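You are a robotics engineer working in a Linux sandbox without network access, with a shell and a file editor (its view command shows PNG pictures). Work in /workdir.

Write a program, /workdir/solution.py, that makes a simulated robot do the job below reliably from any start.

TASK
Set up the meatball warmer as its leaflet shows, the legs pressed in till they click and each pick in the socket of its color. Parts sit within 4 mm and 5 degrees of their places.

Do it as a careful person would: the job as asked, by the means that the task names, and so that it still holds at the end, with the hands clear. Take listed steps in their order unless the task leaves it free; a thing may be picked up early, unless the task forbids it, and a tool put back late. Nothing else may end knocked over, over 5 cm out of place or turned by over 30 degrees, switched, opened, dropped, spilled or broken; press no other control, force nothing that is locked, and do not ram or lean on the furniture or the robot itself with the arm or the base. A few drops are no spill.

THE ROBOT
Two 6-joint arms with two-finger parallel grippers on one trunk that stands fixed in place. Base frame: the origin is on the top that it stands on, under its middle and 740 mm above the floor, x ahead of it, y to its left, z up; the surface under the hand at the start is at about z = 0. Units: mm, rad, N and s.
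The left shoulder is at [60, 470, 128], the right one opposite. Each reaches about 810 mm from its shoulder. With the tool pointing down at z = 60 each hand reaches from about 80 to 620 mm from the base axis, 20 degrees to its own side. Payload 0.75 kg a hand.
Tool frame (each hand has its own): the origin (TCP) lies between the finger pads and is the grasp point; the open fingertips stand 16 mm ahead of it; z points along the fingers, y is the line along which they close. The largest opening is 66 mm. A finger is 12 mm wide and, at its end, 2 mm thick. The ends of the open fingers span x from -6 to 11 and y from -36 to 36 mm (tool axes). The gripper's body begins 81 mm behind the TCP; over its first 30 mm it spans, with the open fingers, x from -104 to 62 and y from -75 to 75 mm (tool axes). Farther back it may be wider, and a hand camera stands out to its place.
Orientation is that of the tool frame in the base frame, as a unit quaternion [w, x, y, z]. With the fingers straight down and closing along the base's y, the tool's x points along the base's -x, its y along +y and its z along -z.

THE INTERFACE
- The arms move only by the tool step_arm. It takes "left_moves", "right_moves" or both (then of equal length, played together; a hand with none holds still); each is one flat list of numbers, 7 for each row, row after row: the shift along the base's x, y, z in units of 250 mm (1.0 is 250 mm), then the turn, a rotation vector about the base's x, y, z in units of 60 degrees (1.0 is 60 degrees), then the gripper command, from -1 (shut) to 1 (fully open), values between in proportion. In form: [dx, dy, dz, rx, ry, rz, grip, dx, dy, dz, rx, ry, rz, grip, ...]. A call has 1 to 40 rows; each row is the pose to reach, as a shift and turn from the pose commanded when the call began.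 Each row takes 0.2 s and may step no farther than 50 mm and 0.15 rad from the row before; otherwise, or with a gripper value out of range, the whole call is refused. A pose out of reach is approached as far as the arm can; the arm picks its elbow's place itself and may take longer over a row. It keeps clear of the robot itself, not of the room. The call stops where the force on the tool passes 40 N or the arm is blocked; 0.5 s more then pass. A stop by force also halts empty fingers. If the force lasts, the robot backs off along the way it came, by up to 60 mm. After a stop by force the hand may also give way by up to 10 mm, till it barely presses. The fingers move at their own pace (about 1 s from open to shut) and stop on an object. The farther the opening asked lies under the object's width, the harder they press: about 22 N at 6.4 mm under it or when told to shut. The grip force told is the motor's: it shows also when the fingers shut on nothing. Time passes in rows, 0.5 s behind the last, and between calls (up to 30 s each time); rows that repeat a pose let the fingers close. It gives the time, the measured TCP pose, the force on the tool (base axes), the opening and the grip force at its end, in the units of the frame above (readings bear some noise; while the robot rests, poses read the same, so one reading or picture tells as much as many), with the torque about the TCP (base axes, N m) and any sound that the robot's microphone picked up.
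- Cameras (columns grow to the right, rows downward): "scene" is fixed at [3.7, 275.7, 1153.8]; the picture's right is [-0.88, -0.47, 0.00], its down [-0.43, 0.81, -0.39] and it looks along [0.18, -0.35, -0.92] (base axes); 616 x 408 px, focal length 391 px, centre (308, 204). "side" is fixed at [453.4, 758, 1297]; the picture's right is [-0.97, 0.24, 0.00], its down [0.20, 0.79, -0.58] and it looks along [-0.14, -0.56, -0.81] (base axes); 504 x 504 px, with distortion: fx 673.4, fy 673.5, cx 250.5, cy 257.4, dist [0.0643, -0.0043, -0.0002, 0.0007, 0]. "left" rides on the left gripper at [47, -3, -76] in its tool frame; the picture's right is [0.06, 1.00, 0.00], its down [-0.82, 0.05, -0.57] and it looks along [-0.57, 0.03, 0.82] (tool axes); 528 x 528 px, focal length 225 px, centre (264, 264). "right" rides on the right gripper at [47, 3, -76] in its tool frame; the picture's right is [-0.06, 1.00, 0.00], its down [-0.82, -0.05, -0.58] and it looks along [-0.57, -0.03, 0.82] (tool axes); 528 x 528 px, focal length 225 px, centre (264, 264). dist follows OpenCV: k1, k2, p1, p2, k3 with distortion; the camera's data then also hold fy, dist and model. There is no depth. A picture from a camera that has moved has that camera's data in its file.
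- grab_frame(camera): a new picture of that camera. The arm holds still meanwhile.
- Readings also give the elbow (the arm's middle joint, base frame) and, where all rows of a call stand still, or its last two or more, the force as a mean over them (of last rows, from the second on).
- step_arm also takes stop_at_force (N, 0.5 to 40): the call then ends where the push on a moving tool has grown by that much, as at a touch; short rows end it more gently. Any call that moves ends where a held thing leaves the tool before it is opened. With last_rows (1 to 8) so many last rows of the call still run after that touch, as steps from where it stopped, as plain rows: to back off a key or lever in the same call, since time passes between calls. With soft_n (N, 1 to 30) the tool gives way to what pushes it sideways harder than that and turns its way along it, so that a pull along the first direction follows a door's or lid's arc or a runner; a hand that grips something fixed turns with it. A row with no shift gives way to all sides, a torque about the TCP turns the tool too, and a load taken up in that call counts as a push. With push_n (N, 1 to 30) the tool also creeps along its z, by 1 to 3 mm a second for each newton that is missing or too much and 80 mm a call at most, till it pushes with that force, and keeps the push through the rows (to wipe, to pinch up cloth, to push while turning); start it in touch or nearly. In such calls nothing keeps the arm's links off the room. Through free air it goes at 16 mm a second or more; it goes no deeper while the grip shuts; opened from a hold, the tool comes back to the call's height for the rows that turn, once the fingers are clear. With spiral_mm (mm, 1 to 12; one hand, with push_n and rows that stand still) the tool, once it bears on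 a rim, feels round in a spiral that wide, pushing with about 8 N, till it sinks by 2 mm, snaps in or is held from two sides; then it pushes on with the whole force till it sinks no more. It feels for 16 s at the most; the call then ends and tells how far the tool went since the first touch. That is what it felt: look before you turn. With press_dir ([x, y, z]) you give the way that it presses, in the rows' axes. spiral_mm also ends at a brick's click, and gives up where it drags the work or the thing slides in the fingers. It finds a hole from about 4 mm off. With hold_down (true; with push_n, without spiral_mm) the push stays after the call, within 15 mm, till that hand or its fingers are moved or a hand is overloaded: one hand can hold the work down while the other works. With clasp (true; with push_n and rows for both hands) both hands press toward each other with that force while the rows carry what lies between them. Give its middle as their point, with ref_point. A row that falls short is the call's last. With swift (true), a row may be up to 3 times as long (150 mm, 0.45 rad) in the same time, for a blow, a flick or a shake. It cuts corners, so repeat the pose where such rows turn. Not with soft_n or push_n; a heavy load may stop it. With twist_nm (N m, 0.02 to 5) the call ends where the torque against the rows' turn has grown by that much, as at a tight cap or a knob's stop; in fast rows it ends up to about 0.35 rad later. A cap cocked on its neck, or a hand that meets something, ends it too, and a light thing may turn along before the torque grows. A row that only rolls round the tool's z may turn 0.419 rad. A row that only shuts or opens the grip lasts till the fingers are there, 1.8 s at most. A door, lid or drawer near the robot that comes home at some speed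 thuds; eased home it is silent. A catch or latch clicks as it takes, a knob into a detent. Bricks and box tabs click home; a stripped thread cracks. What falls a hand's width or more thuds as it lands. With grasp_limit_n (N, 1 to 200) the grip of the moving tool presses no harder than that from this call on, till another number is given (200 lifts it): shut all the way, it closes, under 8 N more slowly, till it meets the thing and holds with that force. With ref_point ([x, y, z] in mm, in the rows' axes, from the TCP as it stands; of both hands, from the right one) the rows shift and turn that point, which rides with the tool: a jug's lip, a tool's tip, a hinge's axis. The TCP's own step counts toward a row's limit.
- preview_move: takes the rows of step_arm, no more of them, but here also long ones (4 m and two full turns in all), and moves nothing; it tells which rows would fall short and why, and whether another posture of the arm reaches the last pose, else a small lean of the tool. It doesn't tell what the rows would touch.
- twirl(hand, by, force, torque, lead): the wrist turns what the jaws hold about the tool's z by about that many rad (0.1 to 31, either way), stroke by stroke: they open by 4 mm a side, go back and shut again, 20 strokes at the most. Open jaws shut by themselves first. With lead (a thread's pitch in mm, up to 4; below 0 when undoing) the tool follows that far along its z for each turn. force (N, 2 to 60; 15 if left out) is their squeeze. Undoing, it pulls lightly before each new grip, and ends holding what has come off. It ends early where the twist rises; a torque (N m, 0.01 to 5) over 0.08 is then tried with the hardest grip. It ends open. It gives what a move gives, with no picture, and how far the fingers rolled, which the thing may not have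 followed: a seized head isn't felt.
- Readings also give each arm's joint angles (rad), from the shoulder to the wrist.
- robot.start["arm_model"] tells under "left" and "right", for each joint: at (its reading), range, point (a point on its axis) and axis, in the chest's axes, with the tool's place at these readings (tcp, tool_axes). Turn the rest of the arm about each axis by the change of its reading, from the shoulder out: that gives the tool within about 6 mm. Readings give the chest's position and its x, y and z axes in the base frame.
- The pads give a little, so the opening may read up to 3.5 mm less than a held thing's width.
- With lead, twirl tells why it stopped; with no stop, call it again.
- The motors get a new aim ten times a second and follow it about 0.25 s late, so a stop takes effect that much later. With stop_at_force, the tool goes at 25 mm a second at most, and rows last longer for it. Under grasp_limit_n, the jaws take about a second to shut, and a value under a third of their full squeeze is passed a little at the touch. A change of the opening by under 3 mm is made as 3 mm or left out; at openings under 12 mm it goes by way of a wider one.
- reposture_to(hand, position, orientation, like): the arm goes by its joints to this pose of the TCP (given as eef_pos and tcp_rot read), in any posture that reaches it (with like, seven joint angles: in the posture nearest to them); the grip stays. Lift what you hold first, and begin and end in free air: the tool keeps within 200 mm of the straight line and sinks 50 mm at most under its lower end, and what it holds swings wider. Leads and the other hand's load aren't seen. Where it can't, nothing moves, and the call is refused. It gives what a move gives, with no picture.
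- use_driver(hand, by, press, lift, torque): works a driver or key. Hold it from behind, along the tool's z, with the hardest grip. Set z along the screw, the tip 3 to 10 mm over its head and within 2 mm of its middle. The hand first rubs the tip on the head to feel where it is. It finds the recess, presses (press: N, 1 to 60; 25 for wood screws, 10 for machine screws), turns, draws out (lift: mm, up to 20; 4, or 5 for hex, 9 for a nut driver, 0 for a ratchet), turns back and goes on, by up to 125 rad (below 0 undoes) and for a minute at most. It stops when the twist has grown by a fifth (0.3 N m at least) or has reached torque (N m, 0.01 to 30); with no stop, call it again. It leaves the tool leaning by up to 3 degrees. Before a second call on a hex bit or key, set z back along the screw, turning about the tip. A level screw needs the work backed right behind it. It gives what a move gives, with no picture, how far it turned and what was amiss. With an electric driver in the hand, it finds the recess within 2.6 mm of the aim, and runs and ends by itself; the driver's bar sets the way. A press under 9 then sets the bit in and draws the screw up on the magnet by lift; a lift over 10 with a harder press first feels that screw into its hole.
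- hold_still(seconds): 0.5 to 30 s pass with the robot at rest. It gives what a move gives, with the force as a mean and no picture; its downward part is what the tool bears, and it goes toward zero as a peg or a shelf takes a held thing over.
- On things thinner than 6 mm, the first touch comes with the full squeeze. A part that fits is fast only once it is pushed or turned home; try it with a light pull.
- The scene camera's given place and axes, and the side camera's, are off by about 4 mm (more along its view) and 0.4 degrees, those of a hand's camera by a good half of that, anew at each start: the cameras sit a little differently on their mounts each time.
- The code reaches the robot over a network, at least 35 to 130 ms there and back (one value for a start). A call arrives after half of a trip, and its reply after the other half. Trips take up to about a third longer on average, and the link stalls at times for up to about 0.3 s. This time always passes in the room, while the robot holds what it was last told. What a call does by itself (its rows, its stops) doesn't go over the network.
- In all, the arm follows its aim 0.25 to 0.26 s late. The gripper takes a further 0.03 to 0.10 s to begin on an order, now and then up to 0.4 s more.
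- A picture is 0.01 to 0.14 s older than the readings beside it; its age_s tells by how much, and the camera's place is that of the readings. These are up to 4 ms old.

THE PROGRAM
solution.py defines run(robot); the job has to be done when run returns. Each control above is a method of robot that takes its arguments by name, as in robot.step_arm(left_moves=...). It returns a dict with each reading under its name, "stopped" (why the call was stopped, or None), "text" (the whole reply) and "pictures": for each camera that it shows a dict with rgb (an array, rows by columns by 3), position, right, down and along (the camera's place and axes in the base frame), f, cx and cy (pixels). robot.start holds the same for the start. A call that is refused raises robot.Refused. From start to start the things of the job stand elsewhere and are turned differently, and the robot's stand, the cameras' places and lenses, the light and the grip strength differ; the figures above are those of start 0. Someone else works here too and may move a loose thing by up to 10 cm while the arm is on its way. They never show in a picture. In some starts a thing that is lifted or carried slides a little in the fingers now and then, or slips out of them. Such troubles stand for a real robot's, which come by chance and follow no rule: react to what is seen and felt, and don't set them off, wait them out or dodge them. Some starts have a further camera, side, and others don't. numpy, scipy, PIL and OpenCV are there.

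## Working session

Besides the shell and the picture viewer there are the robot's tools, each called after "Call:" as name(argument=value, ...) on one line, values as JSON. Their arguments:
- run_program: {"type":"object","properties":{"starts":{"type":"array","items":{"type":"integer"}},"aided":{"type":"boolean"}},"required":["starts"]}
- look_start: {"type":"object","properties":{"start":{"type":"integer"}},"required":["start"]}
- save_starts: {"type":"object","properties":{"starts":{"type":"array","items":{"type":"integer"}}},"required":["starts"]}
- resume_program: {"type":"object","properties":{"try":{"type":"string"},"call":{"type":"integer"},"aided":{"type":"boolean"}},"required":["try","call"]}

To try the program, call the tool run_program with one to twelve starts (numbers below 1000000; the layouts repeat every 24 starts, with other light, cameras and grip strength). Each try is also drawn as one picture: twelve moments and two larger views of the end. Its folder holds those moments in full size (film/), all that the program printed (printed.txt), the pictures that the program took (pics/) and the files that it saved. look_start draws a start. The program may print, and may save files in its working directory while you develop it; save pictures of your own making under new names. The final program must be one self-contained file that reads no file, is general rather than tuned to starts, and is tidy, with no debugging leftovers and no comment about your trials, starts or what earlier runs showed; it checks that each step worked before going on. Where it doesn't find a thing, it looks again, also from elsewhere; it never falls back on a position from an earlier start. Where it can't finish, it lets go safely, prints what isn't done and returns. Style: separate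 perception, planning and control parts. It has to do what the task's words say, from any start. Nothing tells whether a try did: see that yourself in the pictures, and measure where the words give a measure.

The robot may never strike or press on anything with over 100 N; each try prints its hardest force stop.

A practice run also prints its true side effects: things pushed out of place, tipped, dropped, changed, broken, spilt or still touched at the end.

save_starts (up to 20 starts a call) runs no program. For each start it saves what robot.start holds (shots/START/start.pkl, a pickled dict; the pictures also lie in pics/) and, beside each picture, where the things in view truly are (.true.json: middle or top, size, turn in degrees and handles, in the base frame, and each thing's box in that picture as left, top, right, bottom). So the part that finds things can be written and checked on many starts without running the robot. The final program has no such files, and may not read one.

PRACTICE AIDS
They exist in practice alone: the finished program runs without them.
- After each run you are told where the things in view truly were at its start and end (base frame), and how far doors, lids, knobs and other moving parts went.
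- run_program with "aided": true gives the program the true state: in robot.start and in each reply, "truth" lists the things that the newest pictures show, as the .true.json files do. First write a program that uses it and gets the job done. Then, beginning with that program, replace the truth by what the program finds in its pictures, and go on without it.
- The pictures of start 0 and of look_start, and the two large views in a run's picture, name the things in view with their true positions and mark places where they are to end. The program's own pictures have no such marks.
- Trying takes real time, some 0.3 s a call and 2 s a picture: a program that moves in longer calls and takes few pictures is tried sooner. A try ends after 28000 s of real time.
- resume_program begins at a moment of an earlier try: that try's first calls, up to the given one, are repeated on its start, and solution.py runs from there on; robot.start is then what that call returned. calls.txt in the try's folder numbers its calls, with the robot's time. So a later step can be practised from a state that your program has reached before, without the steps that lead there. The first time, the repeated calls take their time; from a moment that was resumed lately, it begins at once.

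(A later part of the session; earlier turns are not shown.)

View /workdir/tmp/strip.png

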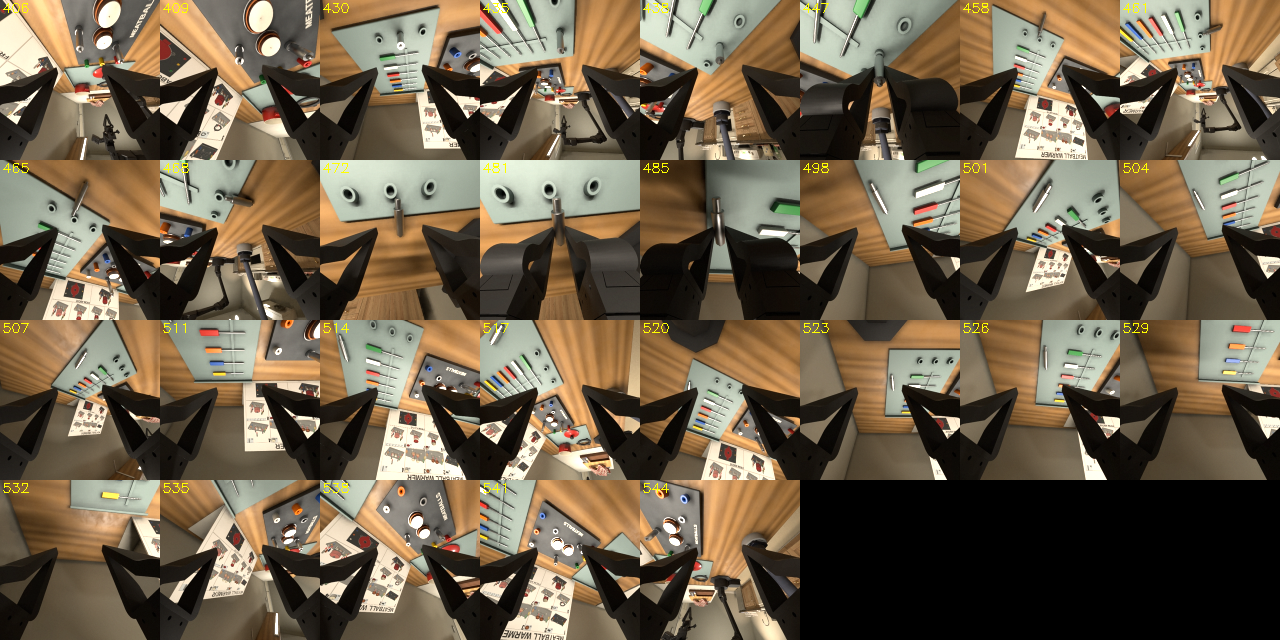

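```bash
cd /workdir && wc -l src/* && cat src/d_scene.py
```

```text
  182 src/a_geometry.py
  220 src/b_shapes.py
  317 src/c_vision.py
  384 src/d_scene.py
  349 src/e_planning.py
  132 src/f_control.py
  411 src/g_job.py
 1995 total


# --------------------------------------------------------------------------------------------
# Perception: what is where
# --------------------------------------------------------------------------------------------

@dataclass(eq=False)
class Colour:
    """Ranges of hue (degrees), saturation and brightness (the board's top has 1)."""
    name: str
    hue: tuple = (-40, 320)
    saturation: tuple = (0, 1)
    brightness: tuple = (0.4, 9)

    def fits(self, colours):
        hsv = cv2.cvtColor(colours.reshape(1, -1, 3).astype(np.float32), cv2.COLOR_RGB2HSV)[0]
        hsv[:, 0] = (hsv[:, 0] + 40) % 360 - 40
        low, high = np.array([self.hue, self.saturation, self.brightness]).T
        return ((hsv >= low) & (hsv <= high)).all(1).reshape(colours.shape[:-1])

    def share(self, views, points):
        """For sets of points, the share of their sightings that have this colour."""
        hits, seen = 0, 0.25 * points.shape[-2]
        for view in views:
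            free = view.free[view.index(view.project(points))] > 0
            hits, seen = hits + (self.fits(view.colours(points)) & free).sum(-1), seen + free.sum(-1)
        return hits / seen


RED = Colour("red", (-12, 11), (0.33, 1))
PALETTE = [RED, Colour("orange", (13, 28), (0.5, 1), (1.2, 9)), Colour("yellow", (37, 60), (0.42, 1)),
           Colour("green", (95, 145), (0.2, 1)), Colour("blue", (205, 245), (0.25, 1)),
           Colour("white", saturation=(0, 0.18), brightness=(1.85, 9))]
BROWN = Colour("brown", (12, 28), (0.56, 1), (0.3, 9))
WAX = Colour("cream", (15, 70), (0.04, 0.25), (1.4, 9))
ENAMEL = Colour("cream", (25, 60), (0.1, 0.38), (0.7, 9))
DARK = Colour("dark", saturation=(0, 0.3), brightness=(0.25, 1.1))

UPRIGHT = pose()


def lying(height):
    return pose([0, 0, height], rot_y(90 * DEG))


def axis_points(bottom, top):
    return np.c_[np.zeros((9, 2)), np.roll(np.linspace(bottom, top, 9), -4)]


@dataclass(eq=False)
class Kind:
    name: str
    shape: Shape
    symmetry: int          # how many turns about its axis leave it the same; 0 if it is round
    patch: np.ndarray      # points that show its colour
    halo: np.ndarray       # points round them that don't
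    rests: tuple           # how it can lie on level ground, the likeliest way first

    def alike(self, frame):
        """The poses that can't be told from this one."""
        return [turned(frame, angle) for angle in np.arange(0, 360, 360 / (self.symmetry or 24)) * DEG]


CUPS = Kind("candle cup", CUP, 0, disc_points(12, (5, 15), 6), disc_points(12, (33,)), (UPRIGHT,))
TEA_LIGHTS = Kind("tea light", TEA_LIGHT, 0, disc_points(20.6, (6, 14), 6), disc_points(20.6, (28,)), (UPRIGHT,))
LEGS = Kind("leg", LEG, 0, axis_points(16, 52), disc_points(34, (15,)), (UPRIGHT, lying(7.3)))
RINGS = Kind("pot ring", RING, 3, disc_points(9, (51,), 16), disc_points(9, (30, 72)), (UPRIGHT,))
POTS = Kind("pot", POT, 2, disc_points(68, (25, 49)), disc_points(68, (66,)), (UPRIGHT,))
LIDS = Kind("lid", LID, 0, disc_points(12, (40, 53)), disc_points(9, (68,)), (UPRIGHT,))
PICKS = Kind("pick", PICK, 4, axis_points(80, 120), np.r_[disc_points(100, (14,), 6), [[0, 0, 66], [0, 0, 133]]],
             (lying(5.7),))


@dataclass(eq=False)
class Part:
    kind: Kind
    colour: Colour
    frame: np.ndarray = None     # None while its place is not known
    placed: bool = False
    guesses: list = field(default_factory=list)        # poses near which to look for it once it is lost
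    mishaps: Counter = field(default_factory=Counter)  # per grasp

    def __str__(self):
        return f"{self.colour.name} {self.kind.name}" if self.kind is PICKS else self.kind.name

    @property
    def centre(self):
        return apply(self.frame, self.kind.shape.centre)


TABLE = Shape(boxes=[((-300, -900, -50), (900, 900, 0))])
BOARD_SOLID = Shape(tubes=[(*seat, 24.4, 26.5, BOARD_TOP, 24.3) for seat in CUP_SEATS],
                    boxes=[((*-BOARD_HALF, 0), (*BOARD_HALF, BOARD_TOP))])
SOCKETS = Shape(tubes=BOARD.tubes)
TRAY_SOLID = Shape(boxes=[((*-TRAY_HALF, 0), (*TRAY_HALF, TRAY_TOP)),
                          ((TRAY_HALF[0] - 6, -TRAY_HALF[1], 0), (*TRAY_HALF, 24))])
# The leaflet and the walls, in the board's frame.
RIGHT_WALL = -624.0
LEAFLET = Shape(boxes=[((200, -215, 0), (350, 215, 480))])
ROBOT_BODY = Shape(tubes=[(0, 0, 0, 60, 0, 900)] + [(x, y, 0, radius, 0, top) for x, y, _ in SHOULDERS.values()
                                                    for radius, top in ((92, 45), (65, 170))])
WALLS = Shape(boxes=[((-900, -900, 0), (900, RIGHT_WALL, 900)), ((380, -900, 0), (900, 900, 900))])
UNSURVEYED = Shape(boxes=[((0, -700, 0), (700, 700, 95))])


def best_fit(fits):
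    """Of pairs of a pose and its merit, the best."""
    return max(fits, key=lambda fit: fit[1])


def fit_flat(views, shape, outline, centre, places):
    """The best fit of a level thing, tried at places (x, y, degrees) round a frame."""
    twists = np.c_[places[:, :2], np.zeros((len(places), 3)), places[:, 2] * DEG]
    best = twists[np.argsort(-rough_scores(views, outline, centre, twists))[:12]]
    fits = [refine(views, shape, frame, frame, spread([8, 8, 0.1], [0.01, 0.01, 3]), (3, 2, 2))
            for frame in (centre @ from_twist(twist) for twist in best)]
    return max(fits, key=lambda fit: fit.score)


def find_board(view):
    """The board's rough pose, from a picture of the whole table."""
    return fit_flat([view], BOARD, Shape(BOARD.lines[:4]), pose([330, 0, 0]),
                    grid((-120, 120, 6), (-220, 220, 6), (-12, 13, 3)))


def find_tray(views, board, outward):
    """The tray on one side of the board."""
    return fit_flat(views, TRAY, TRAY, board @ pose([0, 300 * outward, 0]),
                    grid((-60, 61, 4), (-60, 61, 4), (-8, 9, 1.5)))


def board_grey(views, board):
    """The colour that the board's bare top has in one camera's views."""
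    points = apply(board, [[x, y, BOARD_TOP] for x in (-45, -25, 40, 70) for y in (-85, -70, 70, 85)])
    return np.median(np.vstack([(view.colours(points) * view.grey)[view.sees(points)] for view in views]), axis=0)


def socket_colours(views, board):
    """Which colour of the palette each pick socket has."""
    tops = [apply(board, disc_points(PICK_SOCKET_TOP, (6.5,)) + [*seat, 0]) for seat in PICK_SEATS]
    shares = np.array([colour.share(views, np.array(tops)) for colour in PALETTE])
    return {PALETTE[row]: PICK_SEATS[column] for row, column in zip(*linear_sum_assignment(-shares))}


class Scene:
    """What is known of the table."""
    PLACES = grid((40, 600, 4), (-640, 640, 4))
    LEAST_MERIT, GOOD_MERIT, SURE_MERIT = 0.3, 0.4, 0.52

    def __init__(self, calibration):
        self.calibration = calibration
        self.trays = []
        self.parts = ([Part(POTS, ENAMEL), Part(LIDS, RED), Part(RINGS, DARK)]
                      + [Part(kind, colour) for kind, colour in [(CUPS, BROWN), (TEA_LIGHTS, WAX)] * 2]
                      + [Part(LEGS, DARK) for _ in LEG_SEATS] + [Part(PICKS, colour) for colour in PALETTE])

    @property
    def board(self):
        return self.calibration.board()

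    def others(self, without=None):
        return [(part.kind.shape, part.frame) for part in self.parts
                if part is not without and part.frame is not None]

    def obstacles(self, without=None):
        return ([(shape, self.board) for shape in (BOARD_SOLID, SOCKETS, LEAFLET, WALLS)]
                + [(shape, pose()) for shape in (TABLE, ROBOT_BODY)]
                + ([(TRAY_SOLID, tray) for tray in self.trays] or [(UNSURVEYED, pose())]) + self.others(without))

    def ground(self, places):
        """The height of the table, a tray or the board at these places."""
        heights = np.zeros(len(places))
        for frame, half, top in [(self.board, BOARD_HALF, BOARD_TOP)] + [(t, TRAY_HALF, TRAY_TOP) for t in self.trays]:
            heights[(np.abs((places - frame[:2, 3]) @ frame[:2, :2]) < half).all(1)] = top
        return heights

    def on_the_flat(self, kind, frame, margin):
        """Whether a part is wholly over the table or wholly over a tray."""
        outline = apply(frame, kind.shape.skin)[:, :2]
        heights = self.ground(np.vstack([outline + step for step in spread_round(margin, 4)]))
        return heights.min() == heights.max() < BOARD_TOP

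    def at_rest(self, kind, frame):
        """The nearest pose in which a part lies level on the ground."""
        up, rest = max(((option[:3, :3] @ rest[2, :3], rest) for option in kind.alike(frame) for rest in kind.rests),
                       key=lambda option: option[0][2])
        mark = apply(frame, kind.patch[0])
        height = self.ground(mark[None, :2])[0] + apply(rest, kind.patch[0])[2]
        return pose([*mark[:2], height], swing(up, UP)) @ shifted(frame, -mark)

    def settled(self, part, frame, reach, step):
        """The poses in which a level part would lie lowest on what is under it, at each of the places near by."""
        shape = part.kind.shape
        middle = apply(frame, shape.centre)
        half = reach + shape.radius + 4
        tops = np.zeros((int(half) + 2,) * 2)        # a height map, in cells of 2 mm
        for thing, where in [(BOARD_SOLID, self.board), (SOCKETS, self.board), *self.others(part),
                             *((TRAY_SOLID, tray) for tray in self.trays)]:
            points = apply(where, thing.surface) - [*middle[:2], 0]
            points = points[np.abs(points[:, :2]).max(1) < half]
            np.maximum.at(tops, tuple(((points[:, :2] + half) / 2).astype(int).T), points[:, 2])
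        tops = cv2.morphologyEx(tops, cv2.MORPH_CLOSE, np.ones((3, 3)))
        tilts = Rotation.from_rotvec(grid((-42, 43, 3), (-42, 43, 3), (0, 1, 1)) * DEG).as_matrix()
        body = np.r_[shape.skin, np.random.default_rng(0).permutation(shape.surface)[:500]]
        body = (apply(frame, body) - middle) @ tilts.transpose(0, 2, 1)
        cells = ((body[..., :2] + half) / 2).astype(int) @ [len(tops), 1]
        frames = []
        for shift in grid(*[(-reach, reach + 1, step)] * 2):
            heights = (tops.take(cells + int(shift // 2 @ [len(tops), 1])) - body[..., 2]).max(1)
            frames.append(pose([*(middle[:2] + shift), heights.min()], tilts[heights.argmin()])
                          @ shifted(frame, -middle))
        return frames

    def register(self, view, held=()):
        """Corrects the pose of a view from over the board by what it shows of the board."""
        view.blockers = self.others() + list(held)
        fit = track([view], BOARD, self.board, spread(0.7, 0.2), tries=400, starts=2,
                    pivot=inverse(self.board) @ view.tool)
        if fit.score > 0.4:
            view.correct(self.board @ inverse(fit.frame))

    def measure(self, part, views, frame, doubt, pivot=None):
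        """Fits a part near a pose; gives the fitted pose and the share of its edges that showed.

        The doubt is about the pivot, or else about the part's centre in the base's axes.
        """
        self._block(views, part)
        shape = part.kind.shape
        fit = track(views, shape, frame, doubt, tries=800, starts=2,
                    pivot=pose(shape.centre, frame[:3, :3].T) if pivot is None else pivot)
        return fit.frame, fit.score

    def identify(self, part, views, rough):
        """Like measure, for a part whose pose is known only roughly."""
        kind, shape = part.kind, part.kind.shape
        turn = 5 if shape.radius > 50 else 7
        leans = np.array([np.r_[0, 0, 0, *lean, 0] for lean in spread_round(2.5 * turn * DEG, 8)])
        seeds = [rough @ from_twist(twist) for twist in about(pose(shape.centre), leans)]
        self._block(views, part)
        seeds = [rough] + self._likeliest(shape, views, seeds)[:2]
        frame, merit = best_fit(self.measure(part, views, seed, spread(3.5, turn)) for seed in seeds)
        if not self.on_the_flat(kind, frame, 5):
            seeds = self._likeliest(shape, views, self.settled(part, self.at_rest(kind, frame), 2, 2))[:2]
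            leaning = [self.measure(part, views, seed, spread(2, 3)) for seed in seeds]
            frame, merit = best_fit([(frame, merit)] + leaning)
        if kind.symmetry and tilt_of(frame) < 1:
            half = np.pi / kind.symmetry
            frame = max((turned(frame, angle) for angle in np.arange(-half, half, 3 * DEG)),
                        key=lambda option: rough_scores(views, shape, option, np.zeros((1, 6)))[0])
            frame, merit = self.measure(part, views, frame, spread(2, 2))
        if tilt_of(frame) > 1 or self.on_the_flat(kind, frame, 1):
            doubt = spread([3, 3, 0.7], [0.05, 0.05, turn])
            level, level_merit = best_fit(self.measure(part, views, self.at_rest(kind, seed), doubt)
                                          for seed in (rough, frame))
            if level_merit > merit - 0.08:
                return self.at_rest(kind, level), level_merit
        return frame, merit

    def follow_in_hand(self, part, view, frame, pads, by_tip):
        """Like measure, for a part that may have slid between the fingers' pads or turned about them."""
        def pivoted(x, y):
            return pads @ pose(axes=rotation([x * DEG, y * DEG, 0])) @ inverse(pads) @ frame

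        def fitted(seed, shift, turn):
            return self.measure(part, [view], seed, spread(shift, turn), inverse(seed) @ pads)

        # A pick turns in line with the camera, where only its tip shows by how much.
        pitch = 0.3 if part.kind is PICKS else 6
        if by_tip and view.sees(frame[None, :3, 3])[0]:
            tip = tip_pixel(view, frame)
            frame = min((pivoted(0, turn) for turn in np.arange(-30, 30, 0.25)),
                        key=lambda option: np.linalg.norm(view.project(option[:3, 3]) - tip))
        kept = fitted(frame, [0.7, 0.4, 0.7], [0.8, min(pitch, 1.2), 0.8])
        slid = [] if by_tip else [fitted(frame, [3, 0.6, 3], [2, pitch, 2])]
        if part.kind is not PICKS and max(kept[1], slid[0][1]) < self.GOOD_MERIT:
            seeds = [pivoted(*turn) for turn in grid((-30, 31, 6), (-30, 31, 6))]
            slid += [fitted(seed, 3, 4) for seed in self._likeliest(part.kind.shape, [view], seeds)[:4]]
        return best_fit([kept] + [fit for fit in slid if fit[1] > max(kept[1] + 0.04, self.GOOD_MERIT)])

    def search(self, part, views, rests):
        """Looks for a part all over the table; gives its pose, or None."""
        return self._best_of(part, views, self._suspects(part, views, self.PLACES, rests))

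    def search_round(self, part, views, point):
        """Looks for a part that was moved from a point or fell there; gives its pose, or None."""
        places = point[:2] + grid((-140, 141, 4), (-140, 141, 4))
        return self._best_of(part, views, chain(part.guesses, self._suspects(part, views, places, part.kind.rests),
                                                self._tumbled(part, views, point)))

    def still_there(self, part, views):
        """Whether a part shows where it is thought to be; true also where it is out of sight."""
        views = self.showing(part, views, part.frame)
        return not views or self.measure(part, views, part.frame, spread(1.2, 1.2))[1] > self.LEAST_MERIT

    def refresh(self, views, beside):
        """Looks for the loose parts beside one, if they are no longer where they were."""
        for part in self.parts:
            if (part is not beside and not part.placed and part.frame is not None
                    and np.linalg.norm(part.centre - beside.centre) < 200 and not self.still_there(part, views)):
                frame = self.search_round(part, views, part.centre)
                part.frame = part.frame if frame is None else frame

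    def colour_share(self, part, views, frame):
        """How much of a part shows its colour; the sides of a standing pick are too shaded to tell."""
        if part.kind is PICKS and tilt_of(frame) < 1:
            return 1.0
        return part.colour.share(views, apply(frame, part.kind.patch))

    def showing(self, part, views, frame):
        """The views that have a good part of it in sight from nearby, the nearest first."""
        def distance(view):
            return np.linalg.norm(points[0] - view.camera[:3, 3])

        self._block(views, part)
        points = apply(frame, part.kind.patch)
        return sorted((view for view in views if distance(view) < 480 and view.sees(points).mean() > 0.5), key=distance)

    def _block(self, views, part):
        for view in views:
            view.blockers = self.others(part) + [(SOCKETS, self.board)]

    def _vacant(self, part, frame):
        """Whether the part could be there, without reaching into anything."""
        points = apply(frame, np.r_[part.kind.patch, part.kind.shape.skin])
        centre = apply(frame, part.kind.shape.centre)
        return all((shape.distance(apply(inverse(other), points)) < -depth).mean() < 0.08
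                   and np.linalg.norm(apply(other, shape.centre) - centre) > 5
                   for things, depth in ((self.others(part), 1.5), (self.obstacles(part), 6))
                   for shape, other in things)

    def _best_of(self, part, views, candidates):
        found = [(None, self.LEAST_MERIT)]
        for rough in candidates:
            near = self.showing(part, views, rough)[:4]
            frame, merit = self.identify(part, near, rough) if near else (rough, 0)
            if self._vacant(part, frame):
                support = min(1, len(self.showing(part, views, frame)) / 2)
                found.append((frame, merit * support * np.sqrt(self.colour_share(part, near, frame))))
                if found[-1][1] > self.SURE_MERIT and self.on_the_flat(part.kind, frame, 1):
                    break
        return best_fit(found)[0]

    def _suspects(self, part, views, places, rests):
        """The poses on level ground at which the part's colour and edges show best."""
        for rest in rests:
            options = sorted(self._colour_spots(part, views, places, rest), key=lambda option: -option[1])
            options = list(islice(((frame, contrast) for frame, contrast in options if contrast > 0.15
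                                   and self._vacant(part, frame) and self.showing(part, views, frame)), 30))
            if options:
                yield from self._likeliest(part.kind.shape, views, *zip(*options))[:4]

    def _colour_spots(self, part, views, places, rest):
        """Poses at which the part's colour stands out from what is round it, each with that contrast."""
        patch, halo = apply(rest, part.kind.patch), apply(rest, part.kind.halo)
        marks = np.c_[places, self.ground(places) + patch[0, 2]]
        marks = marks[part.colour.share(views, marks[:, None]) > 0.3]
        for shape, frame in self.obstacles(part):
            marks = marks[shape.distance(apply(inverse(frame), marks)) > 24 * (shape is LEAFLET)]
        headings = np.arange(0, 360, 360 if rest is UPRIGHT else 15) * DEG
        for angle in headings if len(marks) else []:
            inside, outside = (marks[:, None] + (points - patch[0]) @ rot_z(angle).T for points in (patch, halo))
            contrast = part.colour.share(views, inside) - 0.6 * part.colour.share(views, outside)
            for _ in range(4 + 36 // len(headings)):
                best = contrast.argmax()
                yield pose(marks[best], rot_z(angle)) @ shifted(rest, -patch[0]), contrast[best]
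                contrast[np.linalg.norm(marks - marks[best], axis=1) < 16] = -1

    def _tumbled(self, part, views, point):
        """The likeliest poses of a part that has come to lie on the things round a point."""
        kind, rest = part.kind, part.kind.rests[-1]
        centred = shifted(rest, -apply(rest, kind.shape.centre))
        headings = np.arange(0, 360 / (kind.symmetry or 24) if rest is UPRIGHT else 360, 15) * DEG
        frames = np.array([frame for angle in headings
                           for frame in self.settled(part, pose(point, rot_z(angle)) @ centred, 60, 6)])
        shares = part.colour.share(views, np.array([apply(frame, kind.patch) for frame in frames]))
        best = np.argsort(-shares)[:min(2500, (shares > 0.4).sum())]
        yield from self._likeliest(kind.shape, views, frames[best], shares[best], 50)[:4]

    @staticmethod
    def _likeliest(shape, views, frames, weights=1, tries=200):
        """The frames, in the order of how well the shape lies on edges near them."""
        twists = about(pose(shape.centre), np.random.default_rng(0).normal(size=(tries, 6)) @ spread(3, 5)**0.5)
        scores = np.array([rough_scores(views, shape, frame, twists).max() for frame in frames]) * weights
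        return [frames[index] for index in np.argsort(-scores)]
```

```bash
cd /workdir && cat src/c_vision.py && cat rp.py
```

```text
# --------------------------------------------------------------------------------------------
# Perception: pictures and model fitting
# --------------------------------------------------------------------------------------------

def camera_pose(picture):
    """Where a picture's camera is said to be."""
    u, _, v = np.linalg.svd(np.array([picture["right"], picture["down"], picture["along"]], float).T)
    return pose(picture["position"], u @ v)


class View:
    """A picture with the pose of its camera and the part of it that is free to use."""
    DIRECTIONS = 8

    def __init__(self, picture, camera=None):
        self.camera = camera_pose(picture) if camera is None else camera
        self.focal = np.array([picture["f"], picture.get("fy", picture["f"])])
        self.centre = np.array([picture["cx"], picture["cy"]]) - 0.5
        self.distortion = picture.get("dist")
        self.tone = cv2.GaussianBlur(np.sqrt(np.asarray(picture["rgb"], np.float32) + 8), (0, 0), 0.7)
        self.free = np.zeros(self.tone.shape[:2], np.uint8)
        self.free[3:-3, 3:-3] = 1
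        self.grey = np.ones(3)
        self.blockers = []
        self.side = self.joints = self.tool = None     # of the arm that carries the camera
        self.correction = pose()                       # from where the arm was thought to be
        self._edge_maps = None

    def correct(self, correction):
        self.camera, self.tool, self.correction = (correction @ frame for frame in
                                                   (self.camera, self.tool, self.correction))

    def project(self, points):
        local = (np.asarray(points, float) - self.camera[:3, 3]) @ self.camera[:3, :3]
        flat = local[..., :2] / np.maximum(local[..., 2:], 1e-3)
        if self.distortion is not None:
            square = (flat * flat).sum(-1, keepdims=True)
            flat = flat * (1 + self.distortion[0] * square + self.distortion[1] * square**2)
        return np.clip(flat * self.focal + self.centre, -5000, 5000)

    def index(self, pixels):
        height, width = self.free.shape
        whole = np.rint(pixels).astype(int)
        return np.clip(whole[..., 1], 0, height - 1), np.clip(whole[..., 0], 0, width - 1)

    def sees(self, points):
        """Which points lie in the free part of the picture, behind none of the known things."""
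        seen = self.free[self.index(self.project(points))] > 0
        eye = self.camera[:3, 3]
        rays = unit(points - eye)
        for shape, frame in self.blockers if seen.any() else []:
            middle = apply(frame, shape.centre) - eye
            if middle @ middle - (rays @ middle).max()**2 < (shape.radius + 2)**2:
                back = inverse(frame)
                seen &= ~shape.hides(apply(back, points), apply(back, eye), -0.8)
        return seen

    def mask_fingers(self, opening):
        for side in (-1, 1):
            tip = [[10, -1, 17], [-3, -1, 17], [-29, 5, -53], [17, 19, -20], [-29, 30, -53], [23, 30, -40]]
            root = [[x, y, z] for x in (-28, 26) for y in (6, 45) for z in (-45, -70)]
            for corners in (tip, root):
                points = apply(self.tool, (np.array(corners) + [0, opening / 2, 0]) * [1, side, 1])
                cv2.fillConvexPoly(self.free, cv2.convexHull(self.project(points).astype(np.int32)), 0)

    def colours(self, points):
        """The colours at these points, as shares of those of the board's grey top."""
        return (np.maximum(self.tone[self.index(self.project(points))]**2 - 8, 0) + 3) / self.grey

    def tones(self, pixels):
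        """The smoothed picture, read at a table of points between its pixels."""
        pixels = pixels.astype(np.float32)
        return cv2.remap(self.tone, pixels[..., 0], pixels[..., 1], cv2.INTER_CUBIC, borderMode=cv2.BORDER_REPLICATE)

    def edge_maps(self):
        """Per direction, how near each pixel is to an edge that runs across it, from 0 to 255."""
        if self._edge_maps is None:
            soft = cv2.GaussianBlur(self.tone, (0, 0), 0.8)
            across, down = cv2.Sobel(soft, -1, 1, 0) / 8, cv2.Sobel(soft, -1, 0, 1) / 8
            maps = []
            for angle in np.arange(self.DIRECTIONS) * np.pi / self.DIRECTIONS:
                slope = np.linalg.norm(across * float(np.cos(angle)) + down * float(np.sin(angle)), axis=2)
                near = cv2.dilate(slope**2 / (slope**2 + 0.1), np.ones((2, 2)))
                maps.append(cv2.GaussianBlur(near, (0, 0), 1.3) * self.free)
            self._edge_maps = np.rint(255 * np.array(maps)).astype(np.uint8)
        return self._edge_maps

    def outline(self, shape, frame):
        """A shape's edge samples with their pixels and their normals in the picture."""
        samples = shape.edges(apply(inverse(frame), self.camera[:3, 3]))
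        points = apply(frame, samples[:, :3])
        pixels = self.project(points)
        tangents = unit(self.project(points + 0.1 * samples[:, 3:6] @ frame[:3, :3].T) - pixels)
        return samples, pixels, np.c_[-tangents[:, 1], tangents[:, 0]]

    def match(self, shape, frame, reach):
        """For each sample in sight, the likeliest edge within reach pixels along its normal."""
        samples, pixels, normals = self.outline(shape, frame)
        seen = self.sees(apply(frame, samples[:, :3]))
        samples, pixels, normals = samples[seen], pixels[seen], normals[seen]
        if not seen.any():
            return Matches(self, samples[:, :3], pixels, normals, np.zeros(0), np.zeros(0))
        steps = np.arange(-reach - 0.5, reach + 0.6, 0.5)
        lines, tangents = pixels[:, None] + steps[:, None] * normals[:, None], normals[:, None, ::-1] * [1, -1]
        profile = sum(self.tones(lines + aside * tangents) for aside in (-1, 0, 1)) / 3
        steps, slope = steps[1:-1], profile[:, 2:] - profile[:, :-2]
        strength = np.where(samples[:, 6:] * slope.sum(2) > 0, 0, np.linalg.norm(slope, axis=2))
        peak = np.zeros(strength.shape, bool)
        peak[:, 1:-1] = (strength[:, 1:-1] >= strength[:, :-2]) & (strength[:, 1:-1] > strength[:, 2:])
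        merit = peak * strength / (strength + 1) * np.exp(-(steps / reach)**2)
        row, best = np.arange(len(merit)), np.clip(merit.argmax(1), 1, len(steps) - 2)
        before, at, after = (strength[row, best + k] for k in (-1, 0, 1))
        miss = steps[best] + 0.25 * np.clip((before - after) / (before - 2 * at + after - 1e-9), -1, 1)
        weight = peak[row, best] * at**2 / (at**2 + 0.2)
        return Matches(self, samples[:, :3], pixels + miss[:, None] * normals, normals, weight, miss)


@dataclass
class Matches:
    view: View
    points: np.ndarray
    pixels: np.ndarray
    normals: np.ndarray
    weights: np.ndarray
    misses: np.ndarray

    def linearise(self, frame):
        """Misses in pixels, and how they change with a twist of the frame."""
        points = apply(frame, self.points)
        pixels = self.view.project(points)
        slope = np.stack([((self.view.project(points + 0.05 * axis) - pixels) * self.normals).sum(1) / 0.05
                          for axis in frame[:3, :3].T], axis=1)
        return ((pixels - self.pixels) * self.normals).sum(1), np.c_[slope, np.cross(self.points, slope)]


@dataclass
class Fit:
    frame: np.ndarray
    score: float              # the share of the edges in sight that were found
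    information: np.ndarray


def spread(shift, turn):
    """A covariance of twists from standard deviations in mm and in degrees."""
    return np.diag(np.r_[np.broadcast_to(shift, 3), np.broadcast_to(turn, 3) * DEG]**2)


def about(pivot, twists):
    """Twists of a frame, from twists given in a pivot frame that rides on it."""
    shifts, turns = twists[:, :3] @ pivot[:3, :3].T, twists[:, 3:] @ pivot[:3, :3].T
    return np.c_[shifts + np.cross(pivot[:3, 3], turns), turns]


def refine(views, shape, frame, prior, covariance, reaches=(5, 3, 2, 2)):
    """Moves a shape onto the edges near it, held back by a prior pose."""
    stiffness = np.linalg.inv(covariance)
    information = np.zeros((6, 6))
    for reach in reaches:
        matches = [view.match(shape, frame, reach) for view in views]
        for _ in range(3):
            miss, slope = (np.concatenate(parts) for parts in zip(*(m.linearise(frame) for m in matches)))
            weight = np.concatenate([m.weights for m in matches]) / (1 + (4 * miss / reach)**2) * 4 / reach
            information = slope.T @ (weight[:, None] * slope)
            pull = slope.T @ (weight * miss) + stiffness @ to_twist(inverse(prior) @ frame)
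            frame = frame @ from_twist(-np.linalg.solve(information + stiffness, pull))
    matches = [view.match(shape, frame, 2) for view in views]
    seen = sum(len(m.weights) for m in matches)
    found = sum((m.weights * np.exp(-m.misses**2)).sum() for m in matches)
    return Fit(frame, found / (seen + 4), information)


def rough_scores(views, shape, frame, twists):
    """How well a shape lies on edges at many poses near one frame."""
    if len(twists) > 2000:
        return np.concatenate([rough_scores(views, shape, frame, half) for half in np.array_split(twists, 2)])
    turns = Rotation.from_rotvec(twists[:, 3:]).as_matrix()
    total, count = np.zeros(len(twists)), np.zeros(len(twists))
    expected = 0
    for view in views:
        samples, _, normals = view.outline(shape, frame)
        keep = np.linspace(0, len(samples) - 1, min(len(samples), 160)).astype(int)
        direction = np.rint(heading(normals[keep].T) / np.pi * view.DIRECTIONS).astype(int) % view.DIRECTIONS
        points = samples[keep, :3] @ turns.transpose(0, 2, 1) + twists[:, None, :3]
        index = view.index(view.project(apply(frame, points)))
        total += view.edge_maps()[(direction, *index)].sum(1) / 255
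        count += view.free[index].sum(1)
        expected += len(keep)
    return total / (count + 0.15 * expected)


def track(views, shape, prior, covariance, tries=1500, starts=4, pivot=pose()):
    """The best fit of a shape within the given uncertainty round a pose."""
    random = np.random.default_rng(0)
    root = about(pivot, np.linalg.cholesky(covariance).T)
    covariance = root.T @ root
    twists = random.normal(size=(tries, 6)) @ root
    for scale in (0.35, 0.15, 0):
        best = twists[np.argsort(-rough_scores(views, shape, prior, twists))[:16]]
        twists = np.repeat(best, 30, axis=0) + scale * random.normal(size=(480, 6)) @ root
    frames = [prior] + [prior @ from_twist(twist) for twist in best[::16 // starts]]
    fits = [refine(views, shape, frame, prior, covariance) for frame in frames]
    stiffness = np.linalg.inv(covariance)

    def merit(fit):
        away = to_twist(inverse(prior) @ fit.frame)
        return fit.score - 0.002 * away @ stiffness @ away
    return max(fits, key=merit)


def tip_pixel(view, frame):
    """Where a pick's thin shaft ends in a picture, looked for along the line that it is thought to lie on."""
    heights = np.arange(60, -60, -0.5)
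    axis = apply(frame, np.outer(heights, UP))
    aside = unit(np.cross(frame[:3, 2], axis[0] - view.camera[:3, 3]))

    def ridge(stray):
        offsets = np.array([-2.1, -0.6, 0, 0.6, 2.1])[:, None] + stray * (1 - heights / 90)
        left, *inner, right = view.tones(view.project(axis + offsets[..., None] * aside))
        contrast = np.maximum(((inner - left) * (inner - right)).sum(-1), 0).max(0)
        return contrast / (contrast + 0.4)

    shaft = max(map(ridge, np.arange(-2.5, 2.6, 0.25)), key=lambda values: values[heights > 0].sum())
    ends = np.convolve(shaft, np.r_[np.full(6, -0.7 / 6), np.full(50, 1 / 50)], "valid")
    tips = heights[50:50 + len(ends)] + 2.5
    best = np.argmax(ends - 0.25 * tips**2 / (tips**2 + 36))
    return view.project(apply(frame, UP * tips[best] * (ends[best] > 0.55)))


# --------------------------------------------------------------------------------------------
# Perception: calibration of the arms against the board
# --------------------------------------------------------------------------------------------

class Calibration:
    """The board's pose and the errors of both arms, from all hand pictures of the board.

    The unknowns are the board's x, y and yaw and, for each arm, six joint offsets, a shift of the
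    hand and a turn of the camera on it.
    """
    ARM_SPREAD = np.r_[np.array([1.2, 0.4, 0.4, 3, 3, 3]) * DEG, 0.7, 0.7, 0.7, np.full(3, 0.15 * DEG)]
    SPREAD = np.r_[10, 10, 1.5 * DEG, ARM_SPREAD, ARM_SPREAD]
    SLICES = {"left": slice(3, 15), "right": slice(15, 27)}
    NOISE = spread(0.25, 0.07)

    def __init__(self, mounts):
        self.said_mounts, self.mounts = dict(mounts), dict(mounts)
        self.prior, self.values = np.zeros(len(self.SPREAD)), np.zeros(len(self.SPREAD))
        self.covariance = np.diag(self.SPREAD**2)
        self.sightings = []

    def expect_board(self, board):
        self.prior[:3] = self.values[:3] = *board[:2, 3], heading(board[:, 0])

    def fit_mount(self, side, pictures, readings):
        """Finds where the camera sits on the hand from the open fingers in its pictures."""
        said = from_twist(np.mean([to_twist(inverse(tool) @ camera_pose(picture))
                                   for picture, tool in zip(pictures, readings)], axis=0))
        fingers = track([View(picture, said) for picture in pictures], finger_shape(MAX_OPENING), pose(),
                        spread(3, 0.02), starts=2)
        self.said_mounts[side], self.mounts[side] = said, inverse(fingers.frame) @ said

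    def view(self, side, picture, opening):
        """A hand camera's picture at its true pose."""
        joints = solve_joints(side, camera_pose(picture) @ inverse(self.said_mounts[side]))
        view = View(picture, self.camera(side, joints))
        view.side, view.joints, view.tool = side, joints, self.tool(side, joints)
        view.mask_fingers(opening)
        return view

    def learn(self, view):
        """Looks for the board in a hand camera's view and, if it is there, learns from it."""
        fit = track([view], BOARD, self.board(), self._board_uncertainty(view.side, view.joints), tries=4000)
        if fit.score > 0.5:
            self._add(view.side, view.joints, inverse(view.camera) @ fit.frame, fit.information)
        return fit.score > 0.5

    def board(self, values=None):
        x, y, yaw = (self.values if values is None else values)[:3]
        return pose([x, y, 0], rot_z(yaw))

    def tool(self, side, joints, values=None):
        """The true pose of the tool at these joint readings."""
        errors = (self.values if values is None else values)[self.SLICES[side]]
        return forward(side, joints + errors[:6]) @ pose(errors[6:9])

    def joints(self, side, tool):
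        """The joint readings at which the tool truly has this pose."""
        errors = self.values[self.SLICES[side]]
        return solve_joints(side, tool @ pose(-errors[6:9])) - errors[:6]

    def camera(self, side, joints, values=None):
        errors = (self.values if values is None else values)[self.SLICES[side]]
        return self.tool(side, joints, values) @ self.mounts[side] @ pose(axes=rotation(errors[9:]))

    def _board_uncertainty(self, side, joints):
        """The covariance of where the board appears to a hand camera."""
        def appears(values):
            return inverse(self.camera(side, joints, values)) @ self.board(values)
        back = inverse(appears(self.values))
        slope = np.array([to_twist(back @ appears(self.values + step)) / step.sum()
                          for step in np.diag(self.SPREAD * 1e-3)]).T
        return slope @ self.covariance @ slope.T + 4 * self.NOISE

    def _add(self, side, joints, seen, information):
        """Takes in the board's pose as seen in a camera's frame."""
        error = np.linalg.inv(information + 1e-6 * np.eye(6)) + self.NOISE
        self.sightings.append((side, joints, inverse(seen), np.linalg.cholesky(np.linalg.inv(error)).T))
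        result = least_squares(self._misses, self.values, x_scale=self.SPREAD, loss="soft_l1", f_scale=2.5,
                               max_nfev=8)
        self.values, self.covariance = result.x, np.linalg.inv(result.jac.T @ result.jac)

    def _misses(self, values):
        board = self.board(values)
        misses = [weight @ to_twist(back @ inverse(self.camera(side, joints, values)) @ board)
                  for side, joints, back, weight in self.sightings]
        return np.concatenate([(values - self.prior) / self.SPREAD, *misses])
"""offline replay of a plain (non-dev) try from its saved pictures"""
import glob,pickle,sys,time,json,os
exec(''.join(open(f).read() for f in sorted(glob.glob('/workdir/src/[a-z]_*.py'))))
from tools import montage
np.set_printoptions(suppress=True,linewidth=200,precision=2)
def draw(v,items,scale=2,crop=None,gamma=1):
    im=cv2.resize((255*(np.clip(v.tone**2-8,0,255)[:,:,::-1]/255.)**gamma).astype(np.uint8),None,fx=scale,fy=scale,interpolation=cv2.INTER_CUBIC); allp=[]
    for k,(sh,fr) in enumerate(items):
        S,px,n=v.outline(sh,fr); ok=v.sees(apply(fr,S[:,:3])); allp.append(px)
        for u,o in zip((px+.5)*scale-.5,ok):
            if o: cv2.circle(im,(int(round(u[0])),int(round(u[1]))),1,[(0,255,0),(255,0,255),(255,255,0)][k%3],-1)
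    if crop:
        c=np.clip((allp[0].min(0)+allp[0].max(0))/2*scale,crop//2,np.array(im.shape[1::-1])-crop//2).astype(int); im=im[c[1]-crop//2:c[1]+crop//2,c[0]-crop//2:c[0]+crop//2]
    return im
class Rob:
    class Refused(Exception): pass
    def preview_move(s,**k): return dict(text='every row is in reach')
class Try:
    def __init__(s,name):
        s.dir='/workdir/runs/'+name.replace('s','_start'); start=int(name.split('s')[1])
        s.files={int(os.path.basename(f).split('_')[0]):f for f in glob.glob(s.dir+'/pics/*.png') if '/000_' not in f}
        s.order=sorted(s.files); rob=Rob()
        rob.start=pickle.load(open(f'/workdir/shots/{start%24}/start.pkl','rb')); s.job=j=Job(rob); c=j.calibration
        for side in SIDES:
            if os.path.exists(f'/workdir/shots/{start}/start.pkl'):
                st=pickle.load(open(f'/workdir/shots/{start}/start.pkl','rb')); c.said_mounts[side]=c.mounts[side]=inverse(reading_pose(st,side))@camera_pose(st['pictures'][side])
        s.scene=j.scene; cache=f'/workdir/tmp/cal_{name}.pkl'
        runs=[]
        for n in s.order[1:]:
            if not runs or s.side(runs[-1][-1])!=s.side(n): runs.append([])
            runs[-1].append(n)
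        s.board_pics=dict(left=runs[0],right=runs[1]); s.survey=dict(left=runs[2],right=runs[3][:7])
        if os.path.exists(cache): d=pickle.load(open(cache,'rb')); c.__dict__.update(d['cal']); j.greys=d['greys']; s.scene.trays=d['trays']; return
        c.expect_board(find_board(View(s.pic(s.order[0]))).frame)
        for side in SIDES:
            P=[s.pic(n) for n in s.board_pics[side]]
            c.fit_mount(side,P,[camera_pose(p)@inverse(c.said_mounts[side]) for p in P])
            for p in P: c.learn(c.view(side,p,66))
            j.greys[side]=board_grey([c.view(side,p,66) for p in P],c.board())
        s.scene.trays=[find_tray([s.view(n) for n in s.survey[side]],c.board(),OUTWARD[side]).frame for side in SIDES]
        pickle.dump(dict(cal=c.__dict__,greys=j.greys,trays=s.scene.trays),open(cache,'wb'))
    def side(s,n): return s.files[n].split('_')[-1][:-4]
    def pic(s,n):
        p=json.load(open(s.files[n][:-4]+'.json')); p['rgb']=cv2.imread(s.files[n])[:,:,::-1]; return p
    def view(s,n,opening=66):
        v=s.job.calibration.view(s.side(n),s.pic(n),opening); v.grey=s.job.greys[s.side(n)]; v.n=n
        if flat_distance(v.tool,s.scene.board)<200: s.scene.register(v)
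        return v
    def prepare(s):
        V={side:[s.view(n) for n in s.survey[side]] for side in SIDES}
        for part in s.scene.parts:
            part.frame=None
        for part in s.scene.parts:
            part.frame=s.scene.search(part,V['left' if part.kind in (POTS,LIDS,RINGS) else 'right'],part.kind.rests[:1])
        return V
def hsv(c):
    h=cv2.cvtColor(np.asarray(c,np.float32).reshape(1,-1,3),cv2.COLOR_RGB2HSV)[0]; h[:,0]=(h[:,0]+40)%360-40; return h
```

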